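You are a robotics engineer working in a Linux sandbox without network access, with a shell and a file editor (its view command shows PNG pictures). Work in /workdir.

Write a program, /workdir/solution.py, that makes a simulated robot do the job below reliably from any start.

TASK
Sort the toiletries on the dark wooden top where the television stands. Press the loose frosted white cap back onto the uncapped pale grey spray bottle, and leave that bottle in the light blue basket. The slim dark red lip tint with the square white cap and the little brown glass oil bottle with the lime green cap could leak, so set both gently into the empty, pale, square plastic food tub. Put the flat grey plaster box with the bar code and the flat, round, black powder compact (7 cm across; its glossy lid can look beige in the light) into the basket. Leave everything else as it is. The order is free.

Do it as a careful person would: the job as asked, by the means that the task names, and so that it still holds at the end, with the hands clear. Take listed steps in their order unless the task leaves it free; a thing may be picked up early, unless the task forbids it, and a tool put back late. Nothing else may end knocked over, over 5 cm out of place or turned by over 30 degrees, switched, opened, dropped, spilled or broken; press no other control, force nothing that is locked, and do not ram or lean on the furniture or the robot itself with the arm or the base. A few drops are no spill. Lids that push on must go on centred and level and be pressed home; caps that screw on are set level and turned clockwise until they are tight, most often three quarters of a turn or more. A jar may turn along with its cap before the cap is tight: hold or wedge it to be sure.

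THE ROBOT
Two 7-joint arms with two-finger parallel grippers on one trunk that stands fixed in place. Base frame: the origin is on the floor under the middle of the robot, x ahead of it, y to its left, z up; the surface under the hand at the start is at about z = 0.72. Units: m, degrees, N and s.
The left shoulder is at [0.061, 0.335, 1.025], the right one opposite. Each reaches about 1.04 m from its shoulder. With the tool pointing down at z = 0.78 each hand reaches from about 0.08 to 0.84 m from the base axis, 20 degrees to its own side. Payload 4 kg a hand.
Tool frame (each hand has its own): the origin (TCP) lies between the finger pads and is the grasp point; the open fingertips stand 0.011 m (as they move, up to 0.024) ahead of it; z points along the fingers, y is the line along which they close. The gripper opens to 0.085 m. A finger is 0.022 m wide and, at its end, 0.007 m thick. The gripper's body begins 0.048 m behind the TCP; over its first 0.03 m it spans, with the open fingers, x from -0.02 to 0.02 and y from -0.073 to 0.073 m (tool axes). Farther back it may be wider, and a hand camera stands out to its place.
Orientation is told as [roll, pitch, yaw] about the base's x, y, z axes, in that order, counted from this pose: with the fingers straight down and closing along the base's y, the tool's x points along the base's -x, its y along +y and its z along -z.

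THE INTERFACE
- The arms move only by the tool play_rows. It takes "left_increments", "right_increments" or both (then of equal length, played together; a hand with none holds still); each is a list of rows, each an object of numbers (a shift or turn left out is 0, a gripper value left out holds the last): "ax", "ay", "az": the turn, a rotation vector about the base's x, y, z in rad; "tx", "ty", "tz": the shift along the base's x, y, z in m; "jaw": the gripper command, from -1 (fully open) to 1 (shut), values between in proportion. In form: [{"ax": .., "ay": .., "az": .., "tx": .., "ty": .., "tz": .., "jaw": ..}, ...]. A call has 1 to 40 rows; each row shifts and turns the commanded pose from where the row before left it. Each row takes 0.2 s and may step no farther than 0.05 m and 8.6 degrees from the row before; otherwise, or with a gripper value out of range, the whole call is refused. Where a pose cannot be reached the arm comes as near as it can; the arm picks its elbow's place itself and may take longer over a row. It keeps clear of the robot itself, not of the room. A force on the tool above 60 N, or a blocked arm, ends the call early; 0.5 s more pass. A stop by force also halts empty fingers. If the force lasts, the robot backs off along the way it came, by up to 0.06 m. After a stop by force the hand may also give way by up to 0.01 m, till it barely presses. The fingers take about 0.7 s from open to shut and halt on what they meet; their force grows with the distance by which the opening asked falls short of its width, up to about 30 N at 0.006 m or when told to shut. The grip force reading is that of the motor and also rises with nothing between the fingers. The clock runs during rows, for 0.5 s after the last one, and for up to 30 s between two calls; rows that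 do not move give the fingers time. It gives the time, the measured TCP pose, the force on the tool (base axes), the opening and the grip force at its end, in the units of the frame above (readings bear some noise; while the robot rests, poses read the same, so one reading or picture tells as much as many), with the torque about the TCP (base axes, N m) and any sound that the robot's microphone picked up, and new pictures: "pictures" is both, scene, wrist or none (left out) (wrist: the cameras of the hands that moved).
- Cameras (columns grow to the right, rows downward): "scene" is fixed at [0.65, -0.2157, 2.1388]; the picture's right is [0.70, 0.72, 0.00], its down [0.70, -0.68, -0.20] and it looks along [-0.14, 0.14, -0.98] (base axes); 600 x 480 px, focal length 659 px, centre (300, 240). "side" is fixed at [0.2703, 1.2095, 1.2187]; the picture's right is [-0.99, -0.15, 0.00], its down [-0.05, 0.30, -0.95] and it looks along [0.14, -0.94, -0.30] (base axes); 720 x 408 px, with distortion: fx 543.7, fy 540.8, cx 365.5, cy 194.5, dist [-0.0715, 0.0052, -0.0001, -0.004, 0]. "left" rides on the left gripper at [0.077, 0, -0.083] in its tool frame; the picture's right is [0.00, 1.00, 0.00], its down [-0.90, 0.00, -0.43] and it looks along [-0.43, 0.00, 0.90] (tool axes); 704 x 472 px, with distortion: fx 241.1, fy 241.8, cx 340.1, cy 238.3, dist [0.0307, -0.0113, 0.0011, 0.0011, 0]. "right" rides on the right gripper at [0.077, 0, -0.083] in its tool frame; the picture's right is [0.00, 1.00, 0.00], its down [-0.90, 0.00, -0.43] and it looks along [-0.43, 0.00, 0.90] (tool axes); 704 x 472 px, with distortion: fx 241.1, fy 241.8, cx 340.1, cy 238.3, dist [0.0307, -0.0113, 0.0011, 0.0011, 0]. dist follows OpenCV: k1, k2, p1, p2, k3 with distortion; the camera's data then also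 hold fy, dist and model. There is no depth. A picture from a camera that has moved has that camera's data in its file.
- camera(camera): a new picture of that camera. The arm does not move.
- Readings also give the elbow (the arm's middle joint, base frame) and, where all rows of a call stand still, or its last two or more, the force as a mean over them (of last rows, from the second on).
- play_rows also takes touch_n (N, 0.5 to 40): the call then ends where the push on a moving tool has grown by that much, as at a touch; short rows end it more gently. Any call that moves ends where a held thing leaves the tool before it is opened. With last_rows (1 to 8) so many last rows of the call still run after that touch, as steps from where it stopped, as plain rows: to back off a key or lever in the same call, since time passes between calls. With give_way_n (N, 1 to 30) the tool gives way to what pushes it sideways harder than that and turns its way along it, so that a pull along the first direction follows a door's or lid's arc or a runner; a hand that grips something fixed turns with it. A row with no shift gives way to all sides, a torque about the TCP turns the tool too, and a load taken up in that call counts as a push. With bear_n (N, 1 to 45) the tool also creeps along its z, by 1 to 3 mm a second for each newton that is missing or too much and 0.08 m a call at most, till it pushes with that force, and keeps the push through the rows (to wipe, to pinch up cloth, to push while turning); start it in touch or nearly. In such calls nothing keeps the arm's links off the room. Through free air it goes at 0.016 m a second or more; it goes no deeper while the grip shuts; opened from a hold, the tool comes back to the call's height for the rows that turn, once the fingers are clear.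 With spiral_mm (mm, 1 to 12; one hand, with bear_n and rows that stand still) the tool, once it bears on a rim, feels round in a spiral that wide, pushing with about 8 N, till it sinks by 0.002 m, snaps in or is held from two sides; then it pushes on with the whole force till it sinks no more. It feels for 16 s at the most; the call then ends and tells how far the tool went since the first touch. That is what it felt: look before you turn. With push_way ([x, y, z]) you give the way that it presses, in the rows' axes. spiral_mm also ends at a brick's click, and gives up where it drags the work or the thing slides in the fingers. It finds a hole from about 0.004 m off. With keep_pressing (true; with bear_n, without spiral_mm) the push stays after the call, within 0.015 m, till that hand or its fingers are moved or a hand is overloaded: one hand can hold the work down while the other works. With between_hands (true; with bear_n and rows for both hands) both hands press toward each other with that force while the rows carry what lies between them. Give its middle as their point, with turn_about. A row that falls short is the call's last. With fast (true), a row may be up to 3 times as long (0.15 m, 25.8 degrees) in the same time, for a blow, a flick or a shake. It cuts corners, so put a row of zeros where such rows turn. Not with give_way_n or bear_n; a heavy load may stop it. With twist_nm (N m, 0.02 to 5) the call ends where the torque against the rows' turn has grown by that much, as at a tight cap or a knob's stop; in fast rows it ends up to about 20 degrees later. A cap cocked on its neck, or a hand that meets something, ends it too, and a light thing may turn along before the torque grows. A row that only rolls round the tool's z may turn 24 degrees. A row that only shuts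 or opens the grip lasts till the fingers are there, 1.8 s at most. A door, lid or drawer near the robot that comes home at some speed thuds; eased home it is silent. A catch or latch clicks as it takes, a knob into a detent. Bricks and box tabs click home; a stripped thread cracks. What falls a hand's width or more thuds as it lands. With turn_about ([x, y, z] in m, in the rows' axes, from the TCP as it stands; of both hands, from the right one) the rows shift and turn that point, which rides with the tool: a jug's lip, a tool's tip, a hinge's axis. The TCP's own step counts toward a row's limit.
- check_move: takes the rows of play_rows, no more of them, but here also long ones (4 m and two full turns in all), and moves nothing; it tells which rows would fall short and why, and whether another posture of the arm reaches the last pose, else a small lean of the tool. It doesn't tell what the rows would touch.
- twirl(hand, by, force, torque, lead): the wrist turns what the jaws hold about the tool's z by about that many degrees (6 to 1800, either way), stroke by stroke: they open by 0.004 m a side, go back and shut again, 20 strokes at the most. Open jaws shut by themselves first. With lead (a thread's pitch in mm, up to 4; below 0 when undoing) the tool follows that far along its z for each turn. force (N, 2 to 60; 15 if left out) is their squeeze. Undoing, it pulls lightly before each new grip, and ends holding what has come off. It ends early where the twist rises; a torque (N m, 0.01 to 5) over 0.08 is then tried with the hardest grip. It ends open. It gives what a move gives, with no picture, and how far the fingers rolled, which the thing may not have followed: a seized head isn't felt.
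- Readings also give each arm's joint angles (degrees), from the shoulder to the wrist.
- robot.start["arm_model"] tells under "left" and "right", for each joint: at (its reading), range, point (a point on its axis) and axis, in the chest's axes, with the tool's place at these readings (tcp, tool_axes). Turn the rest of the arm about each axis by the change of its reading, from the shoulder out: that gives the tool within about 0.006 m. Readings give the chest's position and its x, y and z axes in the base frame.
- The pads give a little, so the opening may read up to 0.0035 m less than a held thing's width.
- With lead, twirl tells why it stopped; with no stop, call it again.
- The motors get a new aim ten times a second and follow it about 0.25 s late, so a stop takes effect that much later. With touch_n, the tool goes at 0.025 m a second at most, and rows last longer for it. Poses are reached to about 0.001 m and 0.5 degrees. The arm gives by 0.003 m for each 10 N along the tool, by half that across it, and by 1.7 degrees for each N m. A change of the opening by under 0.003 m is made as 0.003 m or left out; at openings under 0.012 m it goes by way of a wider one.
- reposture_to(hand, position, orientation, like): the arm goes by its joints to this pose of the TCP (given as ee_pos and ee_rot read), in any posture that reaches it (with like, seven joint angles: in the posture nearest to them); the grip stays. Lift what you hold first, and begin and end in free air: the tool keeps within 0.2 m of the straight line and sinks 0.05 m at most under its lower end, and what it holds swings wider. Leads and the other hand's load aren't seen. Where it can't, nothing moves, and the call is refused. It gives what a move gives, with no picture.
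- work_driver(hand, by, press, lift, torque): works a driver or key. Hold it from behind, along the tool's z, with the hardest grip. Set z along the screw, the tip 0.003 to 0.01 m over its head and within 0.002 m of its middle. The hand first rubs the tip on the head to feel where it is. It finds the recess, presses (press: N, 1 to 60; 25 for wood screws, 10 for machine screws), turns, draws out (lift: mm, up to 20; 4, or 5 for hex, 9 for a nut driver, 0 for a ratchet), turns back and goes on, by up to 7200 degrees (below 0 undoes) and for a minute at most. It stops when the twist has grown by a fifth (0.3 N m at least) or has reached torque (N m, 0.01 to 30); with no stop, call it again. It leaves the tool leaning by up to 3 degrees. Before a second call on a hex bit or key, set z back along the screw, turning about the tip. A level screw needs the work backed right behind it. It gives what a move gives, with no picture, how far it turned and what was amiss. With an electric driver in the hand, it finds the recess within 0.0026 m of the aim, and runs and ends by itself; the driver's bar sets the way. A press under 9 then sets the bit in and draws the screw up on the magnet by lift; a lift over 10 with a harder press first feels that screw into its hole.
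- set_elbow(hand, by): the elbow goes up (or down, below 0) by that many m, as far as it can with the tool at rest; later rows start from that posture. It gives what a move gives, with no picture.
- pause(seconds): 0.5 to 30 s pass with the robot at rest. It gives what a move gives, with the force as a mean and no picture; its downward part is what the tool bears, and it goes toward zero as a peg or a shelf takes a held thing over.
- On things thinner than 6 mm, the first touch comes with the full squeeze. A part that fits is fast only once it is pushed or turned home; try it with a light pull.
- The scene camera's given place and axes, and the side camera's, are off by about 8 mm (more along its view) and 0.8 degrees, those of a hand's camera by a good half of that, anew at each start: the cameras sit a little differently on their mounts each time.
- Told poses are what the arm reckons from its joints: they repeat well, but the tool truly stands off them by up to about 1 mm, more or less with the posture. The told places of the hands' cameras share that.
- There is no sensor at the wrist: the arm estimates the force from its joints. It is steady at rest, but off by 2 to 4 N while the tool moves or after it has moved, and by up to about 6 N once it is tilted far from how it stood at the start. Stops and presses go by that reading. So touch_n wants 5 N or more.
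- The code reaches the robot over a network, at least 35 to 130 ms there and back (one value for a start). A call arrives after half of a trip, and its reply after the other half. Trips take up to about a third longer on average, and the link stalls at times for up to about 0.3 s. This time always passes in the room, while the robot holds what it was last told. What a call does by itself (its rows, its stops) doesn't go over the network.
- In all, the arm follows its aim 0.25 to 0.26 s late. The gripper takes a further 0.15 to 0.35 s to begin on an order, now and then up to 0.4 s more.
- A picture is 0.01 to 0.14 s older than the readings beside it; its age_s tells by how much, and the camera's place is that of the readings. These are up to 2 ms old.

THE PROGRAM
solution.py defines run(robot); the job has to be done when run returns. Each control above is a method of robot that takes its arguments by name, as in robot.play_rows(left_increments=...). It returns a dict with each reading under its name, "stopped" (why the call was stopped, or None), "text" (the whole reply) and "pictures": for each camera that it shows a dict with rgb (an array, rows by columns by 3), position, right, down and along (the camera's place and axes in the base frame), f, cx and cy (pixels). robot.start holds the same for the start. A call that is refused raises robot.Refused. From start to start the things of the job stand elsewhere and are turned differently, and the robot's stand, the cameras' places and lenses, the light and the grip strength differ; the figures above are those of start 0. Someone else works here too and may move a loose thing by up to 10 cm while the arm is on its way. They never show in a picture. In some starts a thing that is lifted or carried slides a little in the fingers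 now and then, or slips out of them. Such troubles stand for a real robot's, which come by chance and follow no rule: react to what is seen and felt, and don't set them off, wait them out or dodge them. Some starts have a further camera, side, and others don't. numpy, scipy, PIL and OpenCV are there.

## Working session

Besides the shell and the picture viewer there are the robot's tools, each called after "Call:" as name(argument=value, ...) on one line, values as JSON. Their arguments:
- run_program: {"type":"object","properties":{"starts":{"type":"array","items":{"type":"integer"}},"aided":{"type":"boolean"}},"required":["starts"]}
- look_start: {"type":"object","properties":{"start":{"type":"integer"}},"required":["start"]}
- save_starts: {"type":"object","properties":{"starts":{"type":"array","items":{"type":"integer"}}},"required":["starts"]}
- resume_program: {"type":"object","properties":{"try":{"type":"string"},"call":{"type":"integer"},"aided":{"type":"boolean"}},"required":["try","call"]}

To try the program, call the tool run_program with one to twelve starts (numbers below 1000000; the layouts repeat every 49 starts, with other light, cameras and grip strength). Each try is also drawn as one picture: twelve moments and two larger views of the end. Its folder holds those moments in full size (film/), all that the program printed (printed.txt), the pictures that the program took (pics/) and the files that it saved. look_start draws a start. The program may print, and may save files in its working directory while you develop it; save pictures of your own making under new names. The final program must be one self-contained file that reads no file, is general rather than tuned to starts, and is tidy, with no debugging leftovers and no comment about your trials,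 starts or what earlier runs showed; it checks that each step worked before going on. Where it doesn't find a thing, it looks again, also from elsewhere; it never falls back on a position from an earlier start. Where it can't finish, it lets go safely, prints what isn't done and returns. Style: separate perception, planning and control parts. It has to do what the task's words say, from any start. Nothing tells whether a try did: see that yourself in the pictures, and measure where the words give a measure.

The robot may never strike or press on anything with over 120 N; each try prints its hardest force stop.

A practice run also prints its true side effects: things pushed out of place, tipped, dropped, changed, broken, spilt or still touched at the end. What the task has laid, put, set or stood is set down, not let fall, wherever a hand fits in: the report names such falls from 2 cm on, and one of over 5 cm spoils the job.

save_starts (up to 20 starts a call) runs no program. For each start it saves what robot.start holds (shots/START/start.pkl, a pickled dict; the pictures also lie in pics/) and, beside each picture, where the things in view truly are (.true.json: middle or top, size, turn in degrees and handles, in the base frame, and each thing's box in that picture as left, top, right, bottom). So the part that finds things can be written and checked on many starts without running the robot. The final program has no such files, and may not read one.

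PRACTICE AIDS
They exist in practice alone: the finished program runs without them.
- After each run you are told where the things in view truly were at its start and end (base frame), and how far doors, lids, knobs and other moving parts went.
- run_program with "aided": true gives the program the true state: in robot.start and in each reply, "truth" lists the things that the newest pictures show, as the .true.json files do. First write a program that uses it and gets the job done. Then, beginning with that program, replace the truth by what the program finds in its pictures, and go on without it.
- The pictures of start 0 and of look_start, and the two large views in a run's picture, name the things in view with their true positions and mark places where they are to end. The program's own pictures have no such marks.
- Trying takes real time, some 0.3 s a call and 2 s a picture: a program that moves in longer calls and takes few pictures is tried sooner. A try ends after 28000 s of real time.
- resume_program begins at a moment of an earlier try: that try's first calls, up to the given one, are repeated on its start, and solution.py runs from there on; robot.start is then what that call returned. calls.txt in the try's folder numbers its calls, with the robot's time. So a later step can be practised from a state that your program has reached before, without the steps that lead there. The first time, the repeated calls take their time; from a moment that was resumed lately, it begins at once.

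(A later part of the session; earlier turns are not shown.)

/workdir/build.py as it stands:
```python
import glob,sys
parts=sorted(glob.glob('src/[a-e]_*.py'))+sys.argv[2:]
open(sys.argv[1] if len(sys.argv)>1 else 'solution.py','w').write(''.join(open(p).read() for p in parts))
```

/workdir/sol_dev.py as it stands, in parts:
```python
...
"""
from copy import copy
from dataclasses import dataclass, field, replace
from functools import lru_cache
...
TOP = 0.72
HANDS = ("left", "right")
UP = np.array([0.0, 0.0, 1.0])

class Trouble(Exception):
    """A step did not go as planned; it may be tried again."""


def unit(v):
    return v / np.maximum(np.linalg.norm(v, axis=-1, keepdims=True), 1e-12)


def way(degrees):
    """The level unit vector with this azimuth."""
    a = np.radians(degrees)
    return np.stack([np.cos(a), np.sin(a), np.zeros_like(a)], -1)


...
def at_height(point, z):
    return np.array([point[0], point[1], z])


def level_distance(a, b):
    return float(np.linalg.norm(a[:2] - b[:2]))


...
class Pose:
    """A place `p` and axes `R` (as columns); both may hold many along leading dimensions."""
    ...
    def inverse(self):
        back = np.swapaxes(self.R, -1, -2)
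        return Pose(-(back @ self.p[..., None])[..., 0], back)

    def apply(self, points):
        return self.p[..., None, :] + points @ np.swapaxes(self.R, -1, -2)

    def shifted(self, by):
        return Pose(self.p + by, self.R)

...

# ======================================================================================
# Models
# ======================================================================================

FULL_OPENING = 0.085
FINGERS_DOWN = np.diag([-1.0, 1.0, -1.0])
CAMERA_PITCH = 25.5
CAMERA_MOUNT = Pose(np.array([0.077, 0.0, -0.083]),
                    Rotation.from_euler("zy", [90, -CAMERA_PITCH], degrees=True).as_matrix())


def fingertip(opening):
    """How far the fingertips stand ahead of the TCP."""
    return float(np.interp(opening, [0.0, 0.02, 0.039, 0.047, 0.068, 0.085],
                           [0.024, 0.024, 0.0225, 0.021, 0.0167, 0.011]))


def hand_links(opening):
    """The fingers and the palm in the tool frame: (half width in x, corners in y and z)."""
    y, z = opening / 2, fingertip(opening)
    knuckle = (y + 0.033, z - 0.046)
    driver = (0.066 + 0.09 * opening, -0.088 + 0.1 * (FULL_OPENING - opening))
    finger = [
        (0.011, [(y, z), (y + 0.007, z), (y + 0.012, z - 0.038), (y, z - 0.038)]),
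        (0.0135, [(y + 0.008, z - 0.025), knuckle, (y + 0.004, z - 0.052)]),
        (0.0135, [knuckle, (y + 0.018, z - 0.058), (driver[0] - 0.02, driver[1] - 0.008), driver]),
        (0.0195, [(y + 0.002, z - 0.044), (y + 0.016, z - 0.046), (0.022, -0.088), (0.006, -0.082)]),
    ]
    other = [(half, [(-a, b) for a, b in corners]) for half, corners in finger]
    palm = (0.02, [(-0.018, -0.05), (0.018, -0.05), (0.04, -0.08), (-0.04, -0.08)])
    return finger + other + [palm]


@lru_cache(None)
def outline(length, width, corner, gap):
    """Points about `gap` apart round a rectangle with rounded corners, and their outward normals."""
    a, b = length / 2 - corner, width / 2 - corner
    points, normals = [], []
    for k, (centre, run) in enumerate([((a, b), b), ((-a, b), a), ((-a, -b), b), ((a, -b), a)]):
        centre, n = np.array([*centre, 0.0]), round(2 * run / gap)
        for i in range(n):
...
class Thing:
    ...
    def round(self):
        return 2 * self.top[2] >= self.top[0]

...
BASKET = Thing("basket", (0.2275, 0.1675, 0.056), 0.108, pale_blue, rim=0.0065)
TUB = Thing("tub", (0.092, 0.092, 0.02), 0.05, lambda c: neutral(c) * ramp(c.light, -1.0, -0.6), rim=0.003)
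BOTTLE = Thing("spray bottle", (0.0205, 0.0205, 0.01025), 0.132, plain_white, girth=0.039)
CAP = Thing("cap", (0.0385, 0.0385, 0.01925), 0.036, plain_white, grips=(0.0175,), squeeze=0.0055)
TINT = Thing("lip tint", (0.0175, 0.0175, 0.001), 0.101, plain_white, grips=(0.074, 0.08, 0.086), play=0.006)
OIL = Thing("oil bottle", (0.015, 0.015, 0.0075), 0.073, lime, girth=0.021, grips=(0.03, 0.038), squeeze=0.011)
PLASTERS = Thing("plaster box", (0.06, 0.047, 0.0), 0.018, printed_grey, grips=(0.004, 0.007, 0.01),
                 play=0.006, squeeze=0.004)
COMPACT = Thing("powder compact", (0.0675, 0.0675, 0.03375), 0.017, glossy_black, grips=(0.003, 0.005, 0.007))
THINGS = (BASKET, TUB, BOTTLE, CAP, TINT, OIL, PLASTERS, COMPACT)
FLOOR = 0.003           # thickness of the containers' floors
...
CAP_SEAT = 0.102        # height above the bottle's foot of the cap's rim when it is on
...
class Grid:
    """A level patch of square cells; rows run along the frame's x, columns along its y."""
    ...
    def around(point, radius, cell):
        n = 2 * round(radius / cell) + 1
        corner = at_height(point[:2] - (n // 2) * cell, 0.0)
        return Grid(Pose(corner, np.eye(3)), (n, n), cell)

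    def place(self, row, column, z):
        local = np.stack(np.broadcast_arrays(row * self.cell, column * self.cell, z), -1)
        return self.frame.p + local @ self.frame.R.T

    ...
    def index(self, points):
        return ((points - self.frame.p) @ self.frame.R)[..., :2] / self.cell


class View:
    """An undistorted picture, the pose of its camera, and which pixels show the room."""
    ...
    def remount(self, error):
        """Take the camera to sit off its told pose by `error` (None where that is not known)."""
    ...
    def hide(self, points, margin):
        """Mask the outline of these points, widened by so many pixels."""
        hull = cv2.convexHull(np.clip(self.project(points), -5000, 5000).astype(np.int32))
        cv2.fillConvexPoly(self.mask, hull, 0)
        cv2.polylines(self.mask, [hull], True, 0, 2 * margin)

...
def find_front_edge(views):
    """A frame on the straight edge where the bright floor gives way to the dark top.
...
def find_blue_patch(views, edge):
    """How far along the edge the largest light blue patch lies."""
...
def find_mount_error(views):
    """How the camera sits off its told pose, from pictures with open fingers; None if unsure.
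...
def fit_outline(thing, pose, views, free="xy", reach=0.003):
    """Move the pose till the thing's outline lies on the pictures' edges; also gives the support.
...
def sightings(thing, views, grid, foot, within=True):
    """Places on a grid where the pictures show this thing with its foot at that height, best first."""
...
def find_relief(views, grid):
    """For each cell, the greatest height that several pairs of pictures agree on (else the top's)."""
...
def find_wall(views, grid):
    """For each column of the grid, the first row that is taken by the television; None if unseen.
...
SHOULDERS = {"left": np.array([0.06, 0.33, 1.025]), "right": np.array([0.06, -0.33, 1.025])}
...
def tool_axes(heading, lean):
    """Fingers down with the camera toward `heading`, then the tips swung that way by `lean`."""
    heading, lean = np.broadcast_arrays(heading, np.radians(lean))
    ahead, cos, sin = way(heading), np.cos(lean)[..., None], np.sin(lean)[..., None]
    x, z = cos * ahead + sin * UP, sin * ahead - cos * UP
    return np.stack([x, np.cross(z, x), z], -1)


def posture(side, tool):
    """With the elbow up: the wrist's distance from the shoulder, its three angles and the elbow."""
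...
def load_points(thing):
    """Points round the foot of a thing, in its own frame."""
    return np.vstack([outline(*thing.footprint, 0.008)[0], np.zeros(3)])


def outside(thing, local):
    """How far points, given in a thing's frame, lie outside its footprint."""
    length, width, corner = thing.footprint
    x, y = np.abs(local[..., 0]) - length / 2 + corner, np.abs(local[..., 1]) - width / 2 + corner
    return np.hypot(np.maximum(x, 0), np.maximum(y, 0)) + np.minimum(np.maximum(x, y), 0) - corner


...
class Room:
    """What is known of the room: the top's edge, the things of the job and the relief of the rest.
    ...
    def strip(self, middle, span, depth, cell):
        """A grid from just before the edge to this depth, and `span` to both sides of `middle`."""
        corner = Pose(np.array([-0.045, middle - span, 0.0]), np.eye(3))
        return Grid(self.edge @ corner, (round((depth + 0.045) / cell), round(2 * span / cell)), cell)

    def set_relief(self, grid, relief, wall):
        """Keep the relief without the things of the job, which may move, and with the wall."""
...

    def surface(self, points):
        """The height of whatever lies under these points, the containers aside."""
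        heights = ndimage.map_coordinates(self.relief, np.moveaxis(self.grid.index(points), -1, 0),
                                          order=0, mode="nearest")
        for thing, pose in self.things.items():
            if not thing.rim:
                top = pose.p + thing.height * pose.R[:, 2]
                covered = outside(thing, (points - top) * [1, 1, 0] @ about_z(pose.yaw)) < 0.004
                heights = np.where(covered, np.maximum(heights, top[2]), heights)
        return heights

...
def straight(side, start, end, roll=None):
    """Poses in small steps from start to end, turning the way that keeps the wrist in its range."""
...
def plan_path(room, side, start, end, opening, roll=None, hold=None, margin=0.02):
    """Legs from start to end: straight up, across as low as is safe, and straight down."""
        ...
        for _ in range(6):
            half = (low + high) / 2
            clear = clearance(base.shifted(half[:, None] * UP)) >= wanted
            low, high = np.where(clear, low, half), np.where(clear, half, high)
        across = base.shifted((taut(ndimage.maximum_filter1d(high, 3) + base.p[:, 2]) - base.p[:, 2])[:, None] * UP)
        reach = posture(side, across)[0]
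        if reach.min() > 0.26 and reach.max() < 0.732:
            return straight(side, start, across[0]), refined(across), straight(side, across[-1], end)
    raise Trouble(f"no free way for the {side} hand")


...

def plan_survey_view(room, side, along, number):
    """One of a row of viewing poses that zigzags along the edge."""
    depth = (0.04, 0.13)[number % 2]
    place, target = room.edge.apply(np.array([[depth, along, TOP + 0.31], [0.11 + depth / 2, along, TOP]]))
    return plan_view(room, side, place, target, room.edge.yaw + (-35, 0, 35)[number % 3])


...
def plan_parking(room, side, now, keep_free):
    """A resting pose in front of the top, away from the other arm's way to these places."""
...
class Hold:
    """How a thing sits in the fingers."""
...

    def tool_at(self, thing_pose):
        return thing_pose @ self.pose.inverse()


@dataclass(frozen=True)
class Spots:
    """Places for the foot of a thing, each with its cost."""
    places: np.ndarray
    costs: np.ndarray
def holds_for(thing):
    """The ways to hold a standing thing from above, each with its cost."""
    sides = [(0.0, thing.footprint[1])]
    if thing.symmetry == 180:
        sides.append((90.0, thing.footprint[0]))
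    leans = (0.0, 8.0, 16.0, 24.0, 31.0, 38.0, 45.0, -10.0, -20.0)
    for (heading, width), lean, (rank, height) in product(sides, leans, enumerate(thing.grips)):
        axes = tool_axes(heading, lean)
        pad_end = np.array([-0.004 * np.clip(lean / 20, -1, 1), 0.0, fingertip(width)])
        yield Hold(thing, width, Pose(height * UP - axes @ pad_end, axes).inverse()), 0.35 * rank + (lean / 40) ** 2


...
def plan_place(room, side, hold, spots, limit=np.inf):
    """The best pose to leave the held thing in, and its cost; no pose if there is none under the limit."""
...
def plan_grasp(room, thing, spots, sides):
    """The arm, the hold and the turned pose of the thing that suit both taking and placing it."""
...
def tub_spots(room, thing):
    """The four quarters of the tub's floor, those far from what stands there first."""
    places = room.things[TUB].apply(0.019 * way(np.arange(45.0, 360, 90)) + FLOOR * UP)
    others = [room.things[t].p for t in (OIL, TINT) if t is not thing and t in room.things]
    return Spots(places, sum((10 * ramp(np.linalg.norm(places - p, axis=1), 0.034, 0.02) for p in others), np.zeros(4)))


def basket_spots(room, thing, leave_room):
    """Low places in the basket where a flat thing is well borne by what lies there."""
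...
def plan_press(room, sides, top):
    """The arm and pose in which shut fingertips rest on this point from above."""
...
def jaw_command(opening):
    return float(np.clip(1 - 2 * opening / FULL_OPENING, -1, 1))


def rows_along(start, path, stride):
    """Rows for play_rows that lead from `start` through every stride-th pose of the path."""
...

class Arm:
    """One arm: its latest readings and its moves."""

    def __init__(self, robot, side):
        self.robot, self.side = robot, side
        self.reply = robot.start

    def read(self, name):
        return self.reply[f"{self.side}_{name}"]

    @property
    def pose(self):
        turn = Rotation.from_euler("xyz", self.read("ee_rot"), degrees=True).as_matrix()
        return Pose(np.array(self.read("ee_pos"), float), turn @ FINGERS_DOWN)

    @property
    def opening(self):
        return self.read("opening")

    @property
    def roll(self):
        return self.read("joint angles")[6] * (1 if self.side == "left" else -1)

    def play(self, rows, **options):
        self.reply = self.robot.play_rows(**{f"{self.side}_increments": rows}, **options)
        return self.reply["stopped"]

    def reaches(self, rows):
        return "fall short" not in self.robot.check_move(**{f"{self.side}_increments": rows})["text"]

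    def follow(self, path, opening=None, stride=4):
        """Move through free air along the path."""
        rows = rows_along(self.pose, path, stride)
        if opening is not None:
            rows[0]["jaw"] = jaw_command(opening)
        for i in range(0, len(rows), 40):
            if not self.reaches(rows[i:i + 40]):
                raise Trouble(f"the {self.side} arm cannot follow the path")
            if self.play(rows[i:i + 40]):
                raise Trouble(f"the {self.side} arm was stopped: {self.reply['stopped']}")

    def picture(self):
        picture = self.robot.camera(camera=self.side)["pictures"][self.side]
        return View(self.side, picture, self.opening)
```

```bash
cd /workdir && cat > dev/ed.py <<'E'
def sub(f,a,b,n=1):
    s=open(f).read(); assert s.count(a)>=1,(f,a); open(f,'w').write(s.replace(a,b) if n==0 else s.replace(a,b,n))
def between(f,a,b,new):
    s=open(f).read(); i=s.index(a); j=s.index(b,i) if b else len(s); open(f,'w').write(s[:i]+new+s[j:])
A,B,C,D,J=['src/'+n+'.py' for n in ('a_common','b_perception','c_planning','d_control','e_job')]
E
python - <<'E'
from dev.ed import *
sub(A,'grips=(0.074, 0.08, 0.086), play=0.006)','grips=(0.074, 0.08, 0.086), play=0.005)')
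sub(A,'''class Trouble(Exception):
    """A step did not go as planned; it may be tried again."""
''','''class Trouble(Exception):
    """A step did not go as planned; it may be tried again."""


class OutOfReach(Trouble):
    """A move cannot be made; nothing has happened."""
''')
sub(C,'''    for (heading, width), lean, (rank, height) in product(sides, leans, enumerate(thing.grips)):
        axes = tool_axes(heading, lean)
        pad_end = np.array([-0.004 * np.clip(lean / 20, -1, 1), 0.0, fingertip(width)])
        yield Hold(thing, width, Pose(height * UP - axes @ pad_end, axes).inverse()), 0.35 * rank + (lean / 40) ** 2
''','''    offsets = (0.0,) if thing.round else (0.0, 0.004, -0.004)
    for (heading, width), lean, offset, (rank, height) in product(sides, leans, offsets, enumerate(thing.grips)):
        axes = tool_axes(heading, lean)
        pad_end = np.array([offset - 0.004 * np.clip(lean / 20, -1, 1), 0.0, fingertip(width)])
        cost = 0.35 * rank + (lean / 30) ** 2 + 0.2 * (lean < 0) + 60 * abs(offset)
        yield Hold(thing, width, Pose(height * UP - axes @ pad_end, axes).inverse()), cost
''')
sub(C,'raise Trouble(f"no free way for the {side} hand")','raise OutOfReach(f"no free way for the {side} hand")')
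sub(C,'def plan_survey_view(room, side, along, number):','''def plan_stations(room, sides, middle, span):
    """For each arm, the places along the edge that it is to look from, the middle ones first."""
    alongs = middle + np.arange(-span, span + 0.01, 0.06)
    places = room.edge.apply(np.column_stack([np.full(len(alongs), 0.08), alongs, np.zeros(len(alongs))]))
    costs = {side: np.abs(np.linalg.norm((places - SHOULDERS[side])[:, :2], axis=1) - 0.42) for side in sides}
    distances = {side: np.linalg.norm(places - SHOULDERS[side], axis=1) for side in sides}
    nearest, stations = np.min(list(distances.values()), 0), {}
    for side in sides:
        count = np.count_nonzero(distances[side] == nearest)
        if count >= 3:
            own = np.sort(alongs[np.argsort(distances[side] - nearest, kind="stable")[:max(count, 6)]])
            stations[side] = own if abs(own[0] - middle) <= abs(own[-1] - middle) else own[::-1]
    return stations


def plan_survey_view(room, side, along, number):''')
sub(C,'''    costs = {side: np.abs(np.linalg.norm((places - SHOULDERS[side])[:, :2], axis=1) - 0.42) for side in sides}
''','')
sub(C,'''    def surface(self, points):''','''    def foot_height(self, point):
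        """The height of the floor that a thing at this point stands on."""
        return TOP + FLOOR * any(self.contains(container, point) for container in (BASKET, TUB))

    def contains(self, container, point):
        return container in self.things and outside(container, self.things[container].inverse().apply(point[None]))[0] < 0

    def surface(self, points):''')
between(D,'class Arm:',None,'''class Arm:
    """One arm: its latest readings, what it holds, and its moves."""

    def __init__(self, robot, side):
        self.robot, self.side = robot, side
        self.reply = robot.start
        self.mount_error = None
        self.hold = None
        self.snapped = False

    def read(self, name):
        return self.reply[f"{self.side}_{name}"]

    @property
    def pose(self):
        turn = Rotation.from_euler("xyz", self.read("ee_rot"), degrees=True).as_matrix()
        return Pose(np.array(self.read("ee_pos"), float), turn @ FINGERS_DOWN)

    @property
    def opening(self):
        return self.read("opening")

    @property
    def roll(self):
        return self.read("joint angles")[6] * (1 if self.side == "left" else -1)

    def picture(self):
        view = View(self.side, self.robot.camera(camera=self.side)["pictures"][self.side], self.opening)
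        view.remount(self.mount_error)
        return view

    def play(self, rows, **options):
        """Play rows; gives why they were stopped, if so. Raises Trouble if the load is lost."""
        self.reply = self.robot.play_rows(**{f"{self.side}_increments": rows}, **options)
        self.snapped |= any("heard" in line and "snap" in line for line in self.reply["text"].splitlines())
        if self.hold and not self.feels(self.hold):
            thing, self.hold = self.hold.thing, None
            raise Trouble(f"the {thing.name} slipped out of the fingers")
        return self.reply["stopped"]

    def feels(self, hold):
        return self.read("finger_force") > 4 and -0.006 < self.opening - hold.width < 0.005

    def check_reach(self, rows):
        if "fall short" in self.robot.check_move(**{f"{self.side}_increments": rows})["text"]:
            raise OutOfReach(f"the {self.side} arm cannot follow the path")

    def follow(self, path, stride=4):
        """Move through free air along the path."""
        rows = rows_along(self.pose, path, stride)
        for i in range(0, len(rows), 40):
            self.check_reach(rows[i:i + 40])
            if self.play(rows[i:i + 40]):
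                raise Trouble(f"the {self.side} arm was stopped: {self.reply['stopped']}")

    def go(self, end, stride=2):
        self.follow(straight(self.side, self.pose, end, self.roll), stride)

    def settle(self, target, tolerance=0.0005):
        """Go to a pose close by, correcting until the readings agree with it."""
        for _ in range(5):
            if np.linalg.norm(target.p - self.pose.p) < tolerance:
                return
            self.play(rows_along(self.pose, straight(self.side, self.pose, target, self.roll), 1))

    def lower_to(self, z, step=0.002):
        """Go straight down to this height; tells whether something was touched on the way."""
        while self.pose.p[2] > z + 0.0015:
            drop = min(self.pose.p[2] - z, 40 * step)
            count = int(np.ceil(drop / step - 1e-6))
            rows, before = [{"tz": -drop / count}] * count, self.pose.p[2]
            self.check_reach(rows)
            if self.play(rows, touch_n=5):
                return True
            if drop < 40 * step or before - self.pose.p[2] < drop / 2:
                break
        return False

    def raise_elbow(self):
        """Bring the elbow back up if it has sagged."""
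        sag = posture(self.side, self.pose)[4][2] - self.read("elbow")[2]
        if sag > 0.035:
            self.reply = self.robot.set_elbow(hand=self.side, by=float(sag))

    def open_to(self, opening):
        self.hold = None
        if abs(opening - self.opening) > 0.002:
            self.play([{"jaw": jaw_command(opening)}])

    def grip(self, hold):
        self.play([{"jaw": jaw_command(hold.tight)}])
        if not self.feels(hold):
            self.open_to(hold.wide)
            raise Trouble(f"the fingers did not close on the {hold.thing.name}")
        self.hold = hold

    def press_until_snap(self, most):
        """Push straight down, a little harder each time, till something snaps or at `most` newtons."""
        start, resting = self.pose.p, self.read("ft_force")[2]
        for _ in range(24):
            if self.snapped or self.read("ft_force")[2] - resting > most:
                break
            drift = 0.7 * (start - self.pose.p)
            if self.play([{"tx": float(drift[0]), "ty": float(drift[1]), "tz": -0.002}]):
                break
        return self.snapped
''')
open(J,'w').write('''

# ======================================================================================
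# The job
# ======================================================================================

ATTEMPTS = 4
SURE = 0.45             # the least score at which a sighting counts
STILL = 0.006           # a thing that is seen farther than this from its place has been moved


class Workplace:
    """The arms and what they know of the room: looking round and getting about."""

    def __init__(self, robot):
        self.arms = {side: Arm(robot, side) for side in HANDS}
        views = [View(camera, picture, robot.start.get(f"{camera}_opening"))
                 for camera, picture in robot.start["pictures"].items() if camera != "side"]
        self.room = Room(find_front_edge(views))
        self.middle = find_blue_patch(views, self.room.edge)

    @property
    def sides(self):
        """The arms whose cameras are known well enough to work by."""
        return [side for side, arm in self.arms.items() if arm.mount_error is not None]

    def travel(self, arm, end):
        rise, across, sink = plan_path(self.room, arm.side, arm.pose, end, arm.opening, arm.roll, arm.hold)
        if np.linalg.norm(rise.p[-1] - arm.pose.p) > 0.003:
            arm.follow(rise, 2)
        arm.follow(across)
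        if np.linalg.norm(end.p - across.p[-1]) > 0.003:
            arm.follow(sink, 2)
        arm.raise_elbow()

    def make_way(self, arm, places):
        """Park the other arm clear of this one's way to the places."""
        other = self.arms[HANDS[arm.side == "left"]]
        parking = plan_parking(self.room, other.side, other.pose, [arm.pose.p, *places])
        if np.linalg.norm(parking.p - other.pose.p) > 0.03:
            self.travel(other, parking)

    def draw_back(self):
        """Bring both hands level to the front of the top, where it is safe to turn them."""
        for arm in self.arms.values():
            depth = self.room.depth(arm.pose.p)
            if depth > 0.04:
                arm.go(arm.pose.shifted((0.03 - depth) * self.room.edge.R[:, 0]), 4)

    def take_pictures(self, span):
        """Pictures of the top from a row of places along its edge."""
        room, views = self.room, []
        for side, stations in plan_stations(room, HANDS, self.middle, span).items():
            arm, own = self.arms[side], []
            self.make_way(arm, room.edge.apply(np.array([[0.1, stations[0], 0], [0.1, stations[-1], 0]])))
            arm.open_to(FULL_OPENING)
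            for number, along in enumerate(stations):
                tool = plan_survey_view(room, side, along, number)
                if tool is not None:
                    with suppress(OutOfReach):
                        self.travel(arm, tool)
                        own.append(arm.picture())
                if room.relief is None and len(views + own) == 2:
                    room.edge = find_front_edge(views + own)
            if arm.mount_error is None:
                arm.mount_error = find_mount_error(own)
            if arm.mount_error is not None:
                for view in own:
                    view.remount(arm.mount_error)
                views += own
        if not views:
            raise Trouble("the top could not be seen")
        return views

    def survey(self, wanted, span=0.48):
        """Look the whole top over, find the wanted things on it and measure the relief of the rest."""
        room, views = self.room, self.take_pictures(span)
        room.edge = find_front_edge(views)
        coarse, fine = (room.strip(self.middle, span + 0.22, 0.38, cell) for cell in (0.003, 0.0015))
        wall = find_wall(views, coarse)
        if wall is None:
            raise Trouble("the television could not be seen")
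        reachable = np.arange(fine.shape[0])[:, None] < 2 * np.resize(wall.repeat(2), fine.shape[1]) - 8
        for thing in wanted:
            self.search(thing, views, fine, reachable)
        room.set_relief(coarse, find_relief(views, coarse), wall)
        if BASKET in room.things:
            self.middle = room.along(room.things[BASKET].p)

    def search(self, thing, views, grid, within=True):
        """Note where these pictures show a standing thing, or that they don't; tells which."""
        self.room.things.pop(thing, None)
        found = sightings(thing, views, grid, TOP + FLOOR / 2, within)
        if found and found[0].score > SURE:
            pose = found[0].pose
            foot = TOP if thing.rim else self.room.foot_height(pose.p)
            self.room.things[thing] = fit_outline(thing, Pose(at_height(pose.p, foot), pose.R), views)[0]
        return thing in self.room.things

    def confirm(self, thing, view):
        """Whether the view shows the thing about where it was; if so, its pose is put right."""
        last = self.room.things[thing]
        seen = examine(thing, last, [view], reach=0.004)
        if seen.score < SURE or level_distance(seen.pose.p, last.p) > STILL:
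            return False
        self.room.things[thing] = seen.pose
        return True

    def look(self, arm):
        """A picture of the room, with the held thing masked."""
        view = arm.picture()
        if arm.hold:
            thing = arm.hold.thing
            foot = load_points(thing)
            view.hide((arm.pose @ arm.hold.pose).apply(np.vstack([foot, foot + thing.height * UP])), 4)
        return view

    def look_around(self, arm, thing):
        """Find a thing again that is no longer where it was, from a few places above."""
        last, views = self.room.things[thing], []
        lowest = (arm.pose @ arm.hold.pose).p[2] if arm.hold else arm.pose.p[2] - 0.025
        high = arm.pose.shifted(max(TOP + 0.17 - lowest, 0.0) * UP)
        for shift in ((0.0, 0.0, 0.0), (-0.05, 0.05, 0.0), (-0.05, -0.05, 0.0)):
            with suppress(OutOfReach):
                self.travel(arm, high.shifted(self.room.edge.R @ shift))
                views.append(self.look(arm))
        grid = Grid.around(last.p, 0.14 + thing.top[0] / 2, 0.0015)
        if not self.search(thing, views, grid, np.linalg.norm((grid.places(0.0) - last.p)[..., :2], axis=-1) < 0.13):
            self.room.things[thing] = last
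            raise Trouble(f"the {thing.name} is no longer where it was")


class Job:
    """The steps of the job, each with its check."""

    def __init__(self, robot):
        self.place = Workplace(robot)
        self.room, self.arms = self.place.room, self.place.arms
        self.done = set()

    def spots_for(self, thing):
        if thing is CAP:
            return Spots(self.room.things[BOTTLE].p[None] + CAP_SEAT * UP, np.zeros(1))
        if GOALS[thing] is TUB:
            return tub_spots(self.room, thing)
        return basket_spots(self.room, thing, leave_room=not self.done & {COMPACT, PLASTERS})

    def reach_for(self, arm, hold, pose):
        """Bring the open fingers down round a thing, looking on the way; False if it has been moved."""
        thing, room = hold.thing, self.room
        tool = hold.tool_at(pose)
        over = pose.p[2] + thing.height - tool.p[2] + fingertip(hold.wide) + 0.012
        self.place.travel(arm, tool.shifted((over + 0.04) * UP))
        arm.open_to(hold.wide)
        for above in (over, 0.0, None):
            before = room.things[thing]
            if not self.place.confirm(thing, arm.picture()):
                return False
            tool = room.things[thing] @ before.inverse() @ tool
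            if above is None:
                return True
            arm.settle(Pose(at_height(tool.p, arm.pose.p[2]), tool.R), 0.0008)
            if arm.lower_to(tool.p[2] + above, 0.004) and arm.pose.p[2] > tool.p[2] + 0.003:
                return False

    def take(self, thing):
        """Pick the thing up; gives the arm that holds it."""
        for _ in range(ATTEMPTS):
            side, hold, pose, goal = plan_grasp(self.room, thing, self.spots_for(thing), self.place.sides)
            arm = self.arms[side]
            self.place.make_way(arm, [pose.p, goal.p])
            self.room.things[thing] = pose
            if self.reach_for(arm, hold, pose):
                arm.grip(hold.found_at(arm.pose, self.room.things[thing]))
                return arm
            self.place.look_around(arm, thing)
        raise Trouble(f"the fingers did not get round the {thing.name}")

    def carry(self, arm):
        """Bring the held thing over its goal; gives the tool's pose with the thing set down."""
        thing, room = arm.hold.thing, self.room
        goal = GOALS[thing]
        for _ in range(ATTEMPTS):
            pose, _ = plan_place(room, arm.side, arm.hold, self.spots_for(thing))
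            if pose is None:
                raise Trouble(f"no room for the {thing.name}")
            before = room.things[goal]
            tool = arm.hold.tool_at(pose)
            above = max(before.p[2] + goal.height + 0.025 - pose.p[2], 0.025)
            aside = -0.065 * unit(tool.R[:, 0] * [1, 1, 0]) if thing is CAP else 0.0
            self.place.travel(arm, tool.shifted(above * UP + aside))
            if self.place.confirm(goal, self.place.look(arm)):
                return room.things[goal] @ before.inverse() @ tool
            self.place.look_around(arm, goal)
        raise Trouble(f"the {goal.name} keeps moving")

    def release(self, arm):
        """Let go of what is held, and rise clear of it."""
        hold, tool = arm.hold, arm.pose
        pose = self.room.things[hold.thing] = tool @ hold.pose
        arm.open_to(hold.loose)
        arm.go(tool.shifted((pose.p[2] + hold.thing.height + 0.055 - tool.p[2]) * UP))

    def put(self, thing):
        """Move a thing into its container."""
        arm = self.take(thing)
        tool = self.carry(arm)
        arm.settle(Pose(at_height(tool.p, arm.pose.p[2]), tool.R), 0.001)
        touched = arm.lower_to(tool.p[2] + 0.012, 0.004) or arm.lower_to(tool.p[2] - 0.02)
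        self.release(arm)
        self.place.look(arm)

    def seat_cap(self, arm, tool):
        """Lower the held cap over the bottle's neck, feeling round for it where it catches."""
        self.place.travel(arm, tool.shifted(0.04 * UP))
        arm.settle(tool.shifted(0.04 * UP))
        arm.lower_to(tool.p[2] + 0.014, 0.004)
        for shift in SEARCH_PATTERN:
            arm.settle(Pose(at_height(tool.p + shift, max(arm.pose.p[2] + 0.003, tool.p[2] + 0.013)), tool.R), 0.0004)
            arm.lower_to(tool.p[2] - 0.004)
            if arm.pose.p[2] < tool.p[2] + 0.0045:
                return
        raise Trouble("the cap does not go over the bottle's neck")

    def press_cap(self):
        top = self.room.things[BOTTLE].p + (CAP_SEAT + CAP.height) * UP
        side, tool = plan_press(self.room, self.place.sides, top)
        arm = self.arms[side]
        self.place.make_way(arm, [top])
        self.place.travel(arm, tool.shifted(0.03 * UP))
        arm.open_to(0.0)
        arm.snapped = False
        arm.settle(tool.shifted(0.015 * UP))
        arm.lower_to(tool.p[2] - 0.006)
        home = arm.press_until_snap(48)
        arm.go(arm.pose.shifted(0.05 * UP))
        if not home:
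            raise Trouble("the cap did not snap on")

    def cap_bottle(self):
        arm = self.take(CAP)
        self.seat_cap(arm, self.carry(arm))
        self.release(arm)
        self.press_cap()

    def run(self):
        self.place.draw_back()
        self.place.survey(THINGS)
        for thing in GOALS:
            self.cap_bottle() if thing is CAP else self.put(thing)
            self.done.add(thing)
        for arm in self.arms.values():
            self.place.travel(arm, plan_parking(self.room, arm.side, arm.pose, [self.room.things[BASKET].p]))


GOALS = {CAP: BOTTLE, OIL: TUB, TINT: TUB, COMPACT: BASKET, PLASTERS: BASKET}
SEARCH_PATTERN = np.vstack([np.zeros(3), 0.0014 * way(np.arange(0.0, 360, 60)), 0.0028 * way(np.arange(0.0, 360, 30))])


def run(robot):
    Job(robot).run()
''')
sub(A,'from copy import copy\n','from contextlib import suppress\nfrom copy import copy\n')
sub(C,'''    def tool_at(self, thing_pose):
        return thing_pose @ self.pose.inverse()
''','''    def tool_at(self, thing_pose):
        return thing_pose @ self.pose.inverse()

    def found_at(self, tool, thing_pose):
        """This hold as it comes out when the fingers close on the thing, which centres and squares it."""
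        seen = tool.inverse() @ thing_pose
        return replace(self, pose=Pose(seen.p * [1, 0, 1], self.pose.R))
''')
E
cat > dev/debug.py <<'E'


# ---- development only: logging against the truth ----
import traceback as _tb, pickle as _pk, time as _time
_NAMES={'basket':'plastic basket','tub':'food box','spray bottle':'face mist bottle button','cap':'face mist bottle cap','lip tint':'lip tint cap','oil bottle':'hair oil bottle','plaster box':'plaster box','powder compact':'powder compact'}
_truth={}; _clock=[0.0]; _npic=[0]; _log=[]
def _p(*a):
    _log.append(' '.join(map(str,('%5.1f'%_clock[0],)+a)))
def _mm(v): return np.round(np.asarray(v)*1000,1).tolist()
class _Robot:
    def __init__(s,r):
        s._r=r; s.Refused=r.Refused; s.start=r.start; s.n=0
        for t in r.start.get('truth',[]): _truth[t['name']]=t
    def __getattr__(s,k):
        f=getattr(s._r,k)
        def call(**a):
            r=f(**a); s.n+=1; _npic[0]=s.n
            _clock[0]=r.get('time_s',_clock[0])
            for t in r.get('truth',[]) or []:
                o=_truth.get(t['name'])
                if t['name']!='baby shoe': _truth[t['name']]=t
            x=[l for l in r['text'].split('\n') if l and not l.startswith(('left_','right_','chest','time','left joints','right joints'))]
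            if k=='check_move':
                if 'fall short' in r['text']: _p('   CHECK',r['text'][:260])
            elif x and k!='camera': _p('   X#%d'%s.n,k,' | '.join(x)[:110])
            return r
        return call
def _err(thing,pose):
    t=_truth.get(_NAMES[thing.name])
    if not t: return 'no truth'
    h={'lip tint':0.08,'spray bottle':0.125,'powder compact':0.0055}.get(thing.name,thing.height/2)
    return 'err %s tilt %s'%(_mm(pose.p+h*pose.R[:,2]-t['centre']),t.get('tilt'))
def _wrap(cls,name,after):
    f=getattr(cls,name)
    def g(s,*a,**k):
        r=f(s,*a,**k); after(s,r,*a,**k); return r
    setattr(cls,name,g)
_examine=examine; _last=[None]
def examine(*a,**k):
    _last[0]=_examine(*a,**k); return _last[0]
def _desc(arm):
    t=arm.pose; return '%s %s h%d l%d q%s F%s o%.4f/%.0f'%(arm.side[0],np.round(t.p,4).tolist(),t.yaw,round(np.degrees(np.arcsin(t.R[2,0]))),np.round(arm.read('joint angles')[4:]).astype(int).tolist(),arm.read('ft_force'),arm.opening,arm.read('finger_force'))
_wrap(Workplace,'search',lambda s,r,thing,*a,**k:_p('search',thing.name,r and _err(thing,s.room.things[thing])))
_wrap(Workplace,'confirm',lambda s,r,thing,*a,**k:_p('confirm#%d'%_npic[0],thing.name,r,'%.2f %.2f'%(_last[0].support,_last[0].likeness),_err(thing,_last[0].pose)))
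_wrap(Workplace,'look',lambda s,r,arm:arm.hold and _p('  in hand#%d'%_npic[0],_err(arm.hold.thing,arm.pose@arm.hold.pose)))
_wrap(Arm,'lower_to',lambda s,r,z,*a:_p('  lower %.4f'%z,r,_desc(s)))
_wrap(Arm,'grip',lambda s,r,h:_p('  grip',_desc(s)))
_wrap(Arm,'press_until_snap',lambda s,r,m:_p('  press',r,_desc(s)))
_init=Trouble.__init__
def _trouble(s,*a): _p('!!',type(s).__name__,*a); Exception.__init__(s,*a)
Trouble.__init__=_trouble
_run=run
def run(robot):
    try: _run(_Robot(robot))
    except Exception: _p(_tb.format_exc()); print(_tb.format_exc()[-400:])
    open('log.txt','w').write('\n'.join(_log)+'\n')
    print('t=%.0f'%_clock[0],[l for l in _log if '!!' in l][:6])
E
python build.py sol_dev.py && python -m dev.plan_test runs/013_start1 runs/013_start4 && python build.py solution.py dev/debug.py && python -c "import solution"
```

```text
runs/013_start1 wall [[0.624, -0.556], [0.624, 0.107]]
  cap            r w38 z0.760 h -59 l  0 s0.3 [16 30] -> h -59 l  0 s0.0 [16 29] [ 0.48  -0.199  0.825] lift 0.165 t 0.1 0.0
  oil bottle     l w21 z0.782 h -80 l  8 s0.1 [17 16] -> h  59 l  8 s0.2 [ 6 41] [0.576 0.433 0.723] lift 0.074 t 0.2 0.1
  lip tint       l w17 z0.821 h -65 l  0 s0.0 [ 2 34] -> h  19 l  0 s0.0 [15 30] [0.54  0.421 0.723] lift 0.127 t 0.2 0.0
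  powder compact l w67 z0.740 h  59 l  8 s0.2 [21 26] -> h  29 l  8 s0.0 [ 9 32] [ 0.5   -0.069  0.819] lift 0.135 t 0.4 0.0
  plaster box    r w60 z0.743 h  50 l-20 s0.1 [13 33] -> h  90 l-20 s0.0 [10 33] [ 0.481 -0.134  0.819] lift 0.168 t 1.0 0.0
runs/013_start4 wall [[0.618, -0.785], [0.626, 0.112]]
  cap            l w38 z0.760 h -45 l  8 s0.0 [19 19] -> h -54 l  8 s0.0 [18 26] [ 0.48  -0.199  0.825] lift 0.165 t 0.1 0.0
  oil bottle     l w21 z0.781 h -14 l 31 s0.1 [19 21] -> h  75 l 31 s0.1 [ 5 39] [0.474 0.245 0.723] lift 0.076 t 0.1 0.0
  lip tint       l w17 z0.831 h 115 l 24 s0.4 [ 3 32] -> h  25 l 24 s0.2 [14 65] [0.511 0.239 0.723] lift 0.128 t 0.2 0.0
  powder compact l w67 z0.740 h  55 l  8 s0.0 [14 28] -> h  14 l  8 s0.0 [10 23] [ 0.503 -0.074  0.821] lift 0.137 t 0.3 0.0
  plaster box    l w60 z0.742 h  49 l  0 s0.0 [14 46] -> h -74 l  0 s0.0 [ 4 26] [ 0.488 -0.14   0.816] lift 0.166 t 1.2 0.1
```

Call:
run_program(starts=[0], aided=true)

```text
start 0: the program ran to its end; ended at 251 s after 235 calls; force stops 0; side effects: compact is still touched; compact lid is still touched; picture: runs/014_start0/film.png
truly, at the start (base frame, m): face mist bottle middle [0.48, -0.199, 0.779], turned 30.0 degrees; lip tint middle [0.433, -0.029, 0.757], turned -65.0 degrees; food box middle [0.574, 0.371, 0.745], turned 168.0 degrees; hair oil bottle middle [0.56, 0.12, 0.755], turned -90.0 degrees; powder compact middle [0.475, 0.087, 0.725], turned -103.0 degrees; plastic basket middle [0.46, -0.117, 0.774], turned -103.0 degrees; plaster box middle [0.422, -0.412, 0.729], turned -40.0 degrees; face mist bottle button middle [0.48, -0.199, 0.848], slid to -0.0 (shut 0.0, open 0.005); television middle [0.676, -0.265, 0.925], turned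 -90.0 degrees; body scrub tube middle [0.438, -0.18, 0.782], turned -171.0 degrees; day cream tube middle [0.406, -0.153, 0.78], turned 161.0 degrees; baby shoe middle [0.482, -0.12, 0.774]; face wash tube middle [0.412, -0.12, 0.782], turned 140.0 degrees; face mist bottle cap middle [0.52, -0.29, 0.738], turned -90.0 degrees; baby shoe middle [0.491, -0.062, 0.774]; lip tint cap middle [0.433, -0.029, 0.803], turned -65.0 degrees
truly, at the end (base frame, m): face mist bottle middle [0.48, -0.199, 0.779], turned 30.0 degrees; lip tint middle [0.585, 0.356, 0.757], turned -70.0 degrees; food box middle [0.574, 0.371, 0.745], turned 168.0 degrees; hair oil bottle middle [0.565, 0.387, 0.758], turned 70.0 degrees; powder compact middle [0.409, -0.097, 0.895], turned -112.0 degrees; plastic basket middle [0.46, -0.117, 0.774], turned -103.0 degrees; plaster box middle [0.422, -0.412, 0.729], turned -40.0 degrees; powder compact lid middle [0.408, -0.097, 0.905], turned to 0.0 degrees (shut 0.0, open 110.0); face wash tube middle [0.412, -0.12, 0.782], turned 140.0 degrees; face mist bottle button middle [0.48, -0.199, 0.848], slid to -0.0 (shut 0.0, open 0.005); face mist bottle cap middle [0.48, -0.199, 0.843], turned -90.0 degrees; day cream tube middle [0.406, -0.153, 0.78], turned 161.0 degrees; baby shoe middle [0.482, -0.12, 0.774]; body scrub tube middle [0.438, -0.18, 0.782], turned -171.0 degrees; baby shoe middle [0.491, -0.062, 0.774]; face wash tube cap middle [0.412, -0.12, 0.732], turned 140.0 degrees
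truly, parts that move: face mist bottle button slides from 0 (shut) to 5 (open) mm: -0 at the start, -0 to -0 on the way, -0 at the end; powder compact lid turns from 0 (shut) to 110 (open) degrees: -0 at the start, -0 to 0.1 on the way, 0 at the end; television power button slides from 0 (shut) to 2 (open) mm: -0 at the start, -0 to -0 on the way, -0 at the end; pill box lid turns from 0 (shut) to 105 (open) degrees: -0 at the start, -0 to -0 on the way, -0 at the end; earbud case lid turns from 0 (shut) to 105 (open) degrees: -0 at the start, -0 to -0 on the way, -0 at the end; floss box lid turns from 0 (shut) to 105 (open) degrees: -0 at the start, -0 to -0 on the way, -0 at the end
Job(robot).run()
    ~~~~~~~~~~~~~~^^
  File "solution.py", line 1507, in run
    self.cap_bottle() if thing is CAP else self.put(thing)
                                           ~~~~~~~~^^^^^^^
  File "solution.py", line 1464, in put
    tool = self.carry(arm)
  File "solution.py", line 1452, in carry
    raise Trouble(f"the {goal.name} keeps moving")
<run_path>.Trouble: the basket keeps moving

t=251 [' 71.3 !! OutOfReach the right arm cannot follow the path', '251.1 !! Trouble the basket keeps moving']
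```

```bash
cd /workdir && wc -l solution.py && cut -c1-210 runs/014_start0/log.txt
```

```text
1575 solution.py
 71.3    CHECK right hand would fall short: row 3 (row 3: joint 1 at its end (1 is at the shoulder); short by 0.018 m and 2.0 degrees; another posture of the arm reaches the last pose)
 71.3 !! OutOfReach the right arm cannot follow the path
 76.5    X#61 set_elbow right hand out of reach, approached as far as the arm can: row 1
 76.5 search basket err [0.5, 0.2, 0.0] tilt 0
 76.5 search tub err [1.2, 1.0, 0.0] tilt 0
 76.5 search spray bottle err [0.5, -0.0, 0.0] tilt None
 76.5 search cap err [0.1, 0.2, -0.0] tilt 0
 76.5 search lip tint err [-0.0, 0.4, 0.0] tilt 0
 76.5 search oil bottle err [1.9, 0.8, 1.5] tilt 0
 76.5 search plaster box err [0.5, 0.3, 0.0] tilt 0
 76.5 search powder compact err [0.7, 0.3, 0.5] tilt 0
 99.1 confirm#67 cap True 1.00 1.00 err [0.5, -1.0, -0.0] tilt 0
102.9   lower 0.7875 False r [0.5203, -0.291, 0.7879] h-60 l0 q[-34, 45, -33] F[-1.0, -0.4, 1.4] o0.0545/0
102.9 confirm#71 cap True 0.98 1.00 err [0.7, -1.0, -0.0] tilt 0
105.1   lower 0.7600 False r [0.5204, -0.2914, 0.7592] h-60 l0 q[-39, 43, -29] F[-1.2, -0.9, 1.2] o0.0545/0
105.1 confirm#74 cap True 1.00 1.00 err [0.7, -1.3, -0.0] tilt 0
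107.0   grip r [0.5205, -0.2914, 0.7601] h-60 l0 q[-39, 43, -29] F[-1.2, -0.9, 1.3] o0.0360/12
110.5   in hand#80 err [1.4, -0.6, 1.2] tilt 0
110.5 confirm#80 spray bottle True 0.99 1.00 err [1.1, -1.0, 0.0] tilt None
114.7   lower 0.8782 False r [0.4809, -0.1999, 0.8782] h-59 l0 q[-29, 56, -47] F[-0.3, 0.4, 1.4] o0.0384/18
120.5    X#92 play_rows stopped in row 10 (right hand): the force on the tool changed by as much as was asked; the commanded pose now 
120.5   lower 0.8602 True r [0.481, -0.1993, 0.8664] h-60 l0 q[-31, 55, -46] F[-0.3, -1.1, 0.9] o0.0384/19
131.9    X#103 play_rows stopped in row 9 (right hand): the force on the tool changed by as much as was asked; the commanded pose now l
131.9   lower 0.8790 True r [0.4815, -0.1995, 0.8863] h0 l0 q[-20, 54, 4] F[-0.3, -0.2, 2.6] o0.0000/20
136.6    X#109 play_rows heard: snap
136.6   press True r [0.4819, -0.1992, 0.8847] h0 l1 q[-21, 53, 5] F[-1.0, -0.5, 20.6] o0.0000/20
147.1 confirm#117 oil bottle True 1.00 1.00 err [0.7, -0.0, 1.5] tilt 0
151.0   lower 0.8277 False l [0.5601, 0.1223, 0.8273] h-80 l8 q[24, 48, 42] F[3.2, 0.5, -1.3] o0.0367/0
151.0 confirm#121 oil bottle True 0.96 1.00 err [0.8, -0.3, 1.5] tilt 0
155.0   lower 0.7819 False l [0.5607, 0.1205, 0.7818] h-80 l8 q[26, 43, 40] F[-0.1, 1.8, -0.9] o0.0367/0
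155.0 confirm#125 oil bottle True 0.86 0.88 err [1.0, -0.0, 1.5] tilt 0
156.7   grip l [0.5609, 0.1207, 0.782] h-80 l8 q[26, 43, 41] F[1.7, 1.3, -2.1] o0.0204/29
162.9   in hand#131 err [-0.5, 1.0, 0.8] tilt 1
162.9 confirm#131 tub True 1.00 1.00 err [1.2, 0.8, 0.0] tilt 0
168.2   lower 0.7968 False l [0.5649, 0.3867, 0.7963] h80 l8 q[-5, 42, -73] F[1.1, 0.2, 0.7] o0.0204/29
170.7    X#137 play_rows stopped in row 9 (left hand): the force on the tool changed by as much as was asked; the commanded pose now li
170.7   lower 0.7648 True l [0.5648, 0.3871, 0.7848] h80 l8 q[-6, 40, -73] F[1.2, 0.0, -0.6] o0.0204/29
178.2 confirm#144 lip tint True 1.00 1.00 err [1.3, -0.6, 0.0] tilt 0
180.9   lower 0.8594 False l [0.4352, -0.0323, 0.859] h-65 l0 q[18, 56, 7] F[1.5, 0.4, -0.4] o0.0295/0
180.9 confirm#147 lip tint True 0.94 1.00 err [1.6, -1.2, 0.0] tilt 0
187.3   lower 0.8270 False l [0.4363, -0.0333, 0.8264] h-65 l0 q[21, 52, 5] F[0.6, 0.6, -0.6] o0.0295/0
187.3 confirm#155 lip tint True 0.77 0.84 err [1.7, 0.2, 0.0] tilt 0
188.6   grip l [0.4364, -0.0328, 0.8275] h-65 l0 q[21, 52, 5] F[0.9, 1.1, 0.9] o0.0180/23
194.4   in hand#163 err [-0.3, -0.3, 1.6] tilt 1
194.4 confirm#163 tub True 1.00 1.00 err [1.0, -0.7, 0.0] tilt 0
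198.4   lower 0.8384 False l [0.5867, 0.3506, 0.8371] h-70 l0 q[20, 54, 57] F[2.7, 1.2, 1.9] o0.0180/23
200.9    X#167 play_rows stopped in row 9 (left hand): the force on the tool changed by as much as was asked; the commanded pose now li
200.9   lower 0.8064 True l [0.5872, 0.3505, 0.8275] h-70 l0 q[20, 53, 56] F[1.5, 1.6, 2.0] o0.0180/23
215.0 confirm#177 powder compact True 0.71 1.00 err [-0.8, 0.6, 0.5] tilt 0
218.6   lower 0.7605 False r [0.4736, 0.0879, 0.7605] h110 l0 q[-28, 56, 86] F[1.1, -0.3, 2.2] o0.0833/0
218.6 confirm#181 powder compact True 0.69 1.00 err [-1.2, 0.2, 0.5] tilt 0
220.6   lower 0.7398 False r [0.4738, 0.0881, 0.7397] h110 l0 q[-30, 54, 87] F[0.9, 0.3, 0.7] o0.0833/0
220.6 confirm#184 powder compact True 0.73 1.00 err [0.5, -0.5, 0.5] tilt 0
222.7   grip r [0.4735, 0.0879, 0.7404] h109 l0 q[-30, 54, 86] F[0.9, 0.0, 0.9] o0.0679/29
225.7   in hand#190 err [0.5, -0.3, 0.9] tilt 0
225.7 confirm#190 basket False 0.98 0.00 err [0.2, 0.9, 0.0] tilt 0
226.7   in hand#193 err [0.1, -0.3, 1.4] tilt 0
227.9   in hand#196 err [0.4, -1.2, 1.8] tilt 0
229.5   in hand#199 err [0.7, -0.6, 1.7] tilt 1
229.5 search basket err [0.2, 0.9, 0.0] tilt 0
233.3   in hand#202 err [0.1, -0.1, 0.7] tilt 0
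233.3 confirm#202 basket False 0.96 0.00 err [0.6, 1.2, 0.0] tilt 0
234.3   in hand#205 err [-0.1, -0.4, 0.5] tilt 0
235.4   in hand#208 err [0.0, -0.3, 0.7] tilt 0
236.8   in hand#211 err [-0.3, -0.8, 1.3] tilt 0
236.8 search basket err [0.9, 1.0, 0.0] tilt 0
240.5   in hand#214 err [0.3, -0.6, 1.1] tilt 1
240.5 confirm#214 basket False 0.98 0.00 err [0.4, 0.8, 0.0] tilt 0
241.5   in hand#217 err [0.6, -0.8, 1.2] tilt 1
242.7   in hand#220 err [0.6, -1.3, 1.3] tilt 1
244.1   in hand#223 err [0.8, -0.3, 1.2] tilt 1
244.1 search basket err [0.4, 1.0, 0.0] tilt 0
247.6   in hand#226 err [0.6, -0.8, 1.1] tilt 1
247.6 confirm#226 basket False 0.98 0.00 err [0.6, 0.9, 0.0] tilt 0
248.6   in hand#229 err [0.6, -0.3, 1.1] tilt 1
249.8   in hand#232 err [0.9, -0.7, 1.3] tilt 1
251.1   in hand#235 err [0.3, -0.1, 1.3] tilt 1
251.1 search basket err [0.4, 0.8, 0.0] tilt 0
251.1 !! Trouble the basket keeps moving
251.1 Traceback (most recent call last):
  File "solution.py", line 1572, in run
    try: _run(_Robot(robot))
         ~~~~^^^^^^^^^^^^^^^
  File "solution.py", line 1518, in run
    Job(robot).run()
    ~~~~~~~~~~~~~~^^
  File "solution.py", line 1507, in run
    self.cap_bottle() if thing is CAP else self.put(thing)
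                                           ~~~~~~~~^^^^^^^
  File "solution.py", line 1464, in put
    tool = self.carry(arm)
  File "solution.py", line 1452, in carry
    raise Trouble(f"the {goal.name} keeps moving")
<run_path>.Trouble: the basket keeps moving
```

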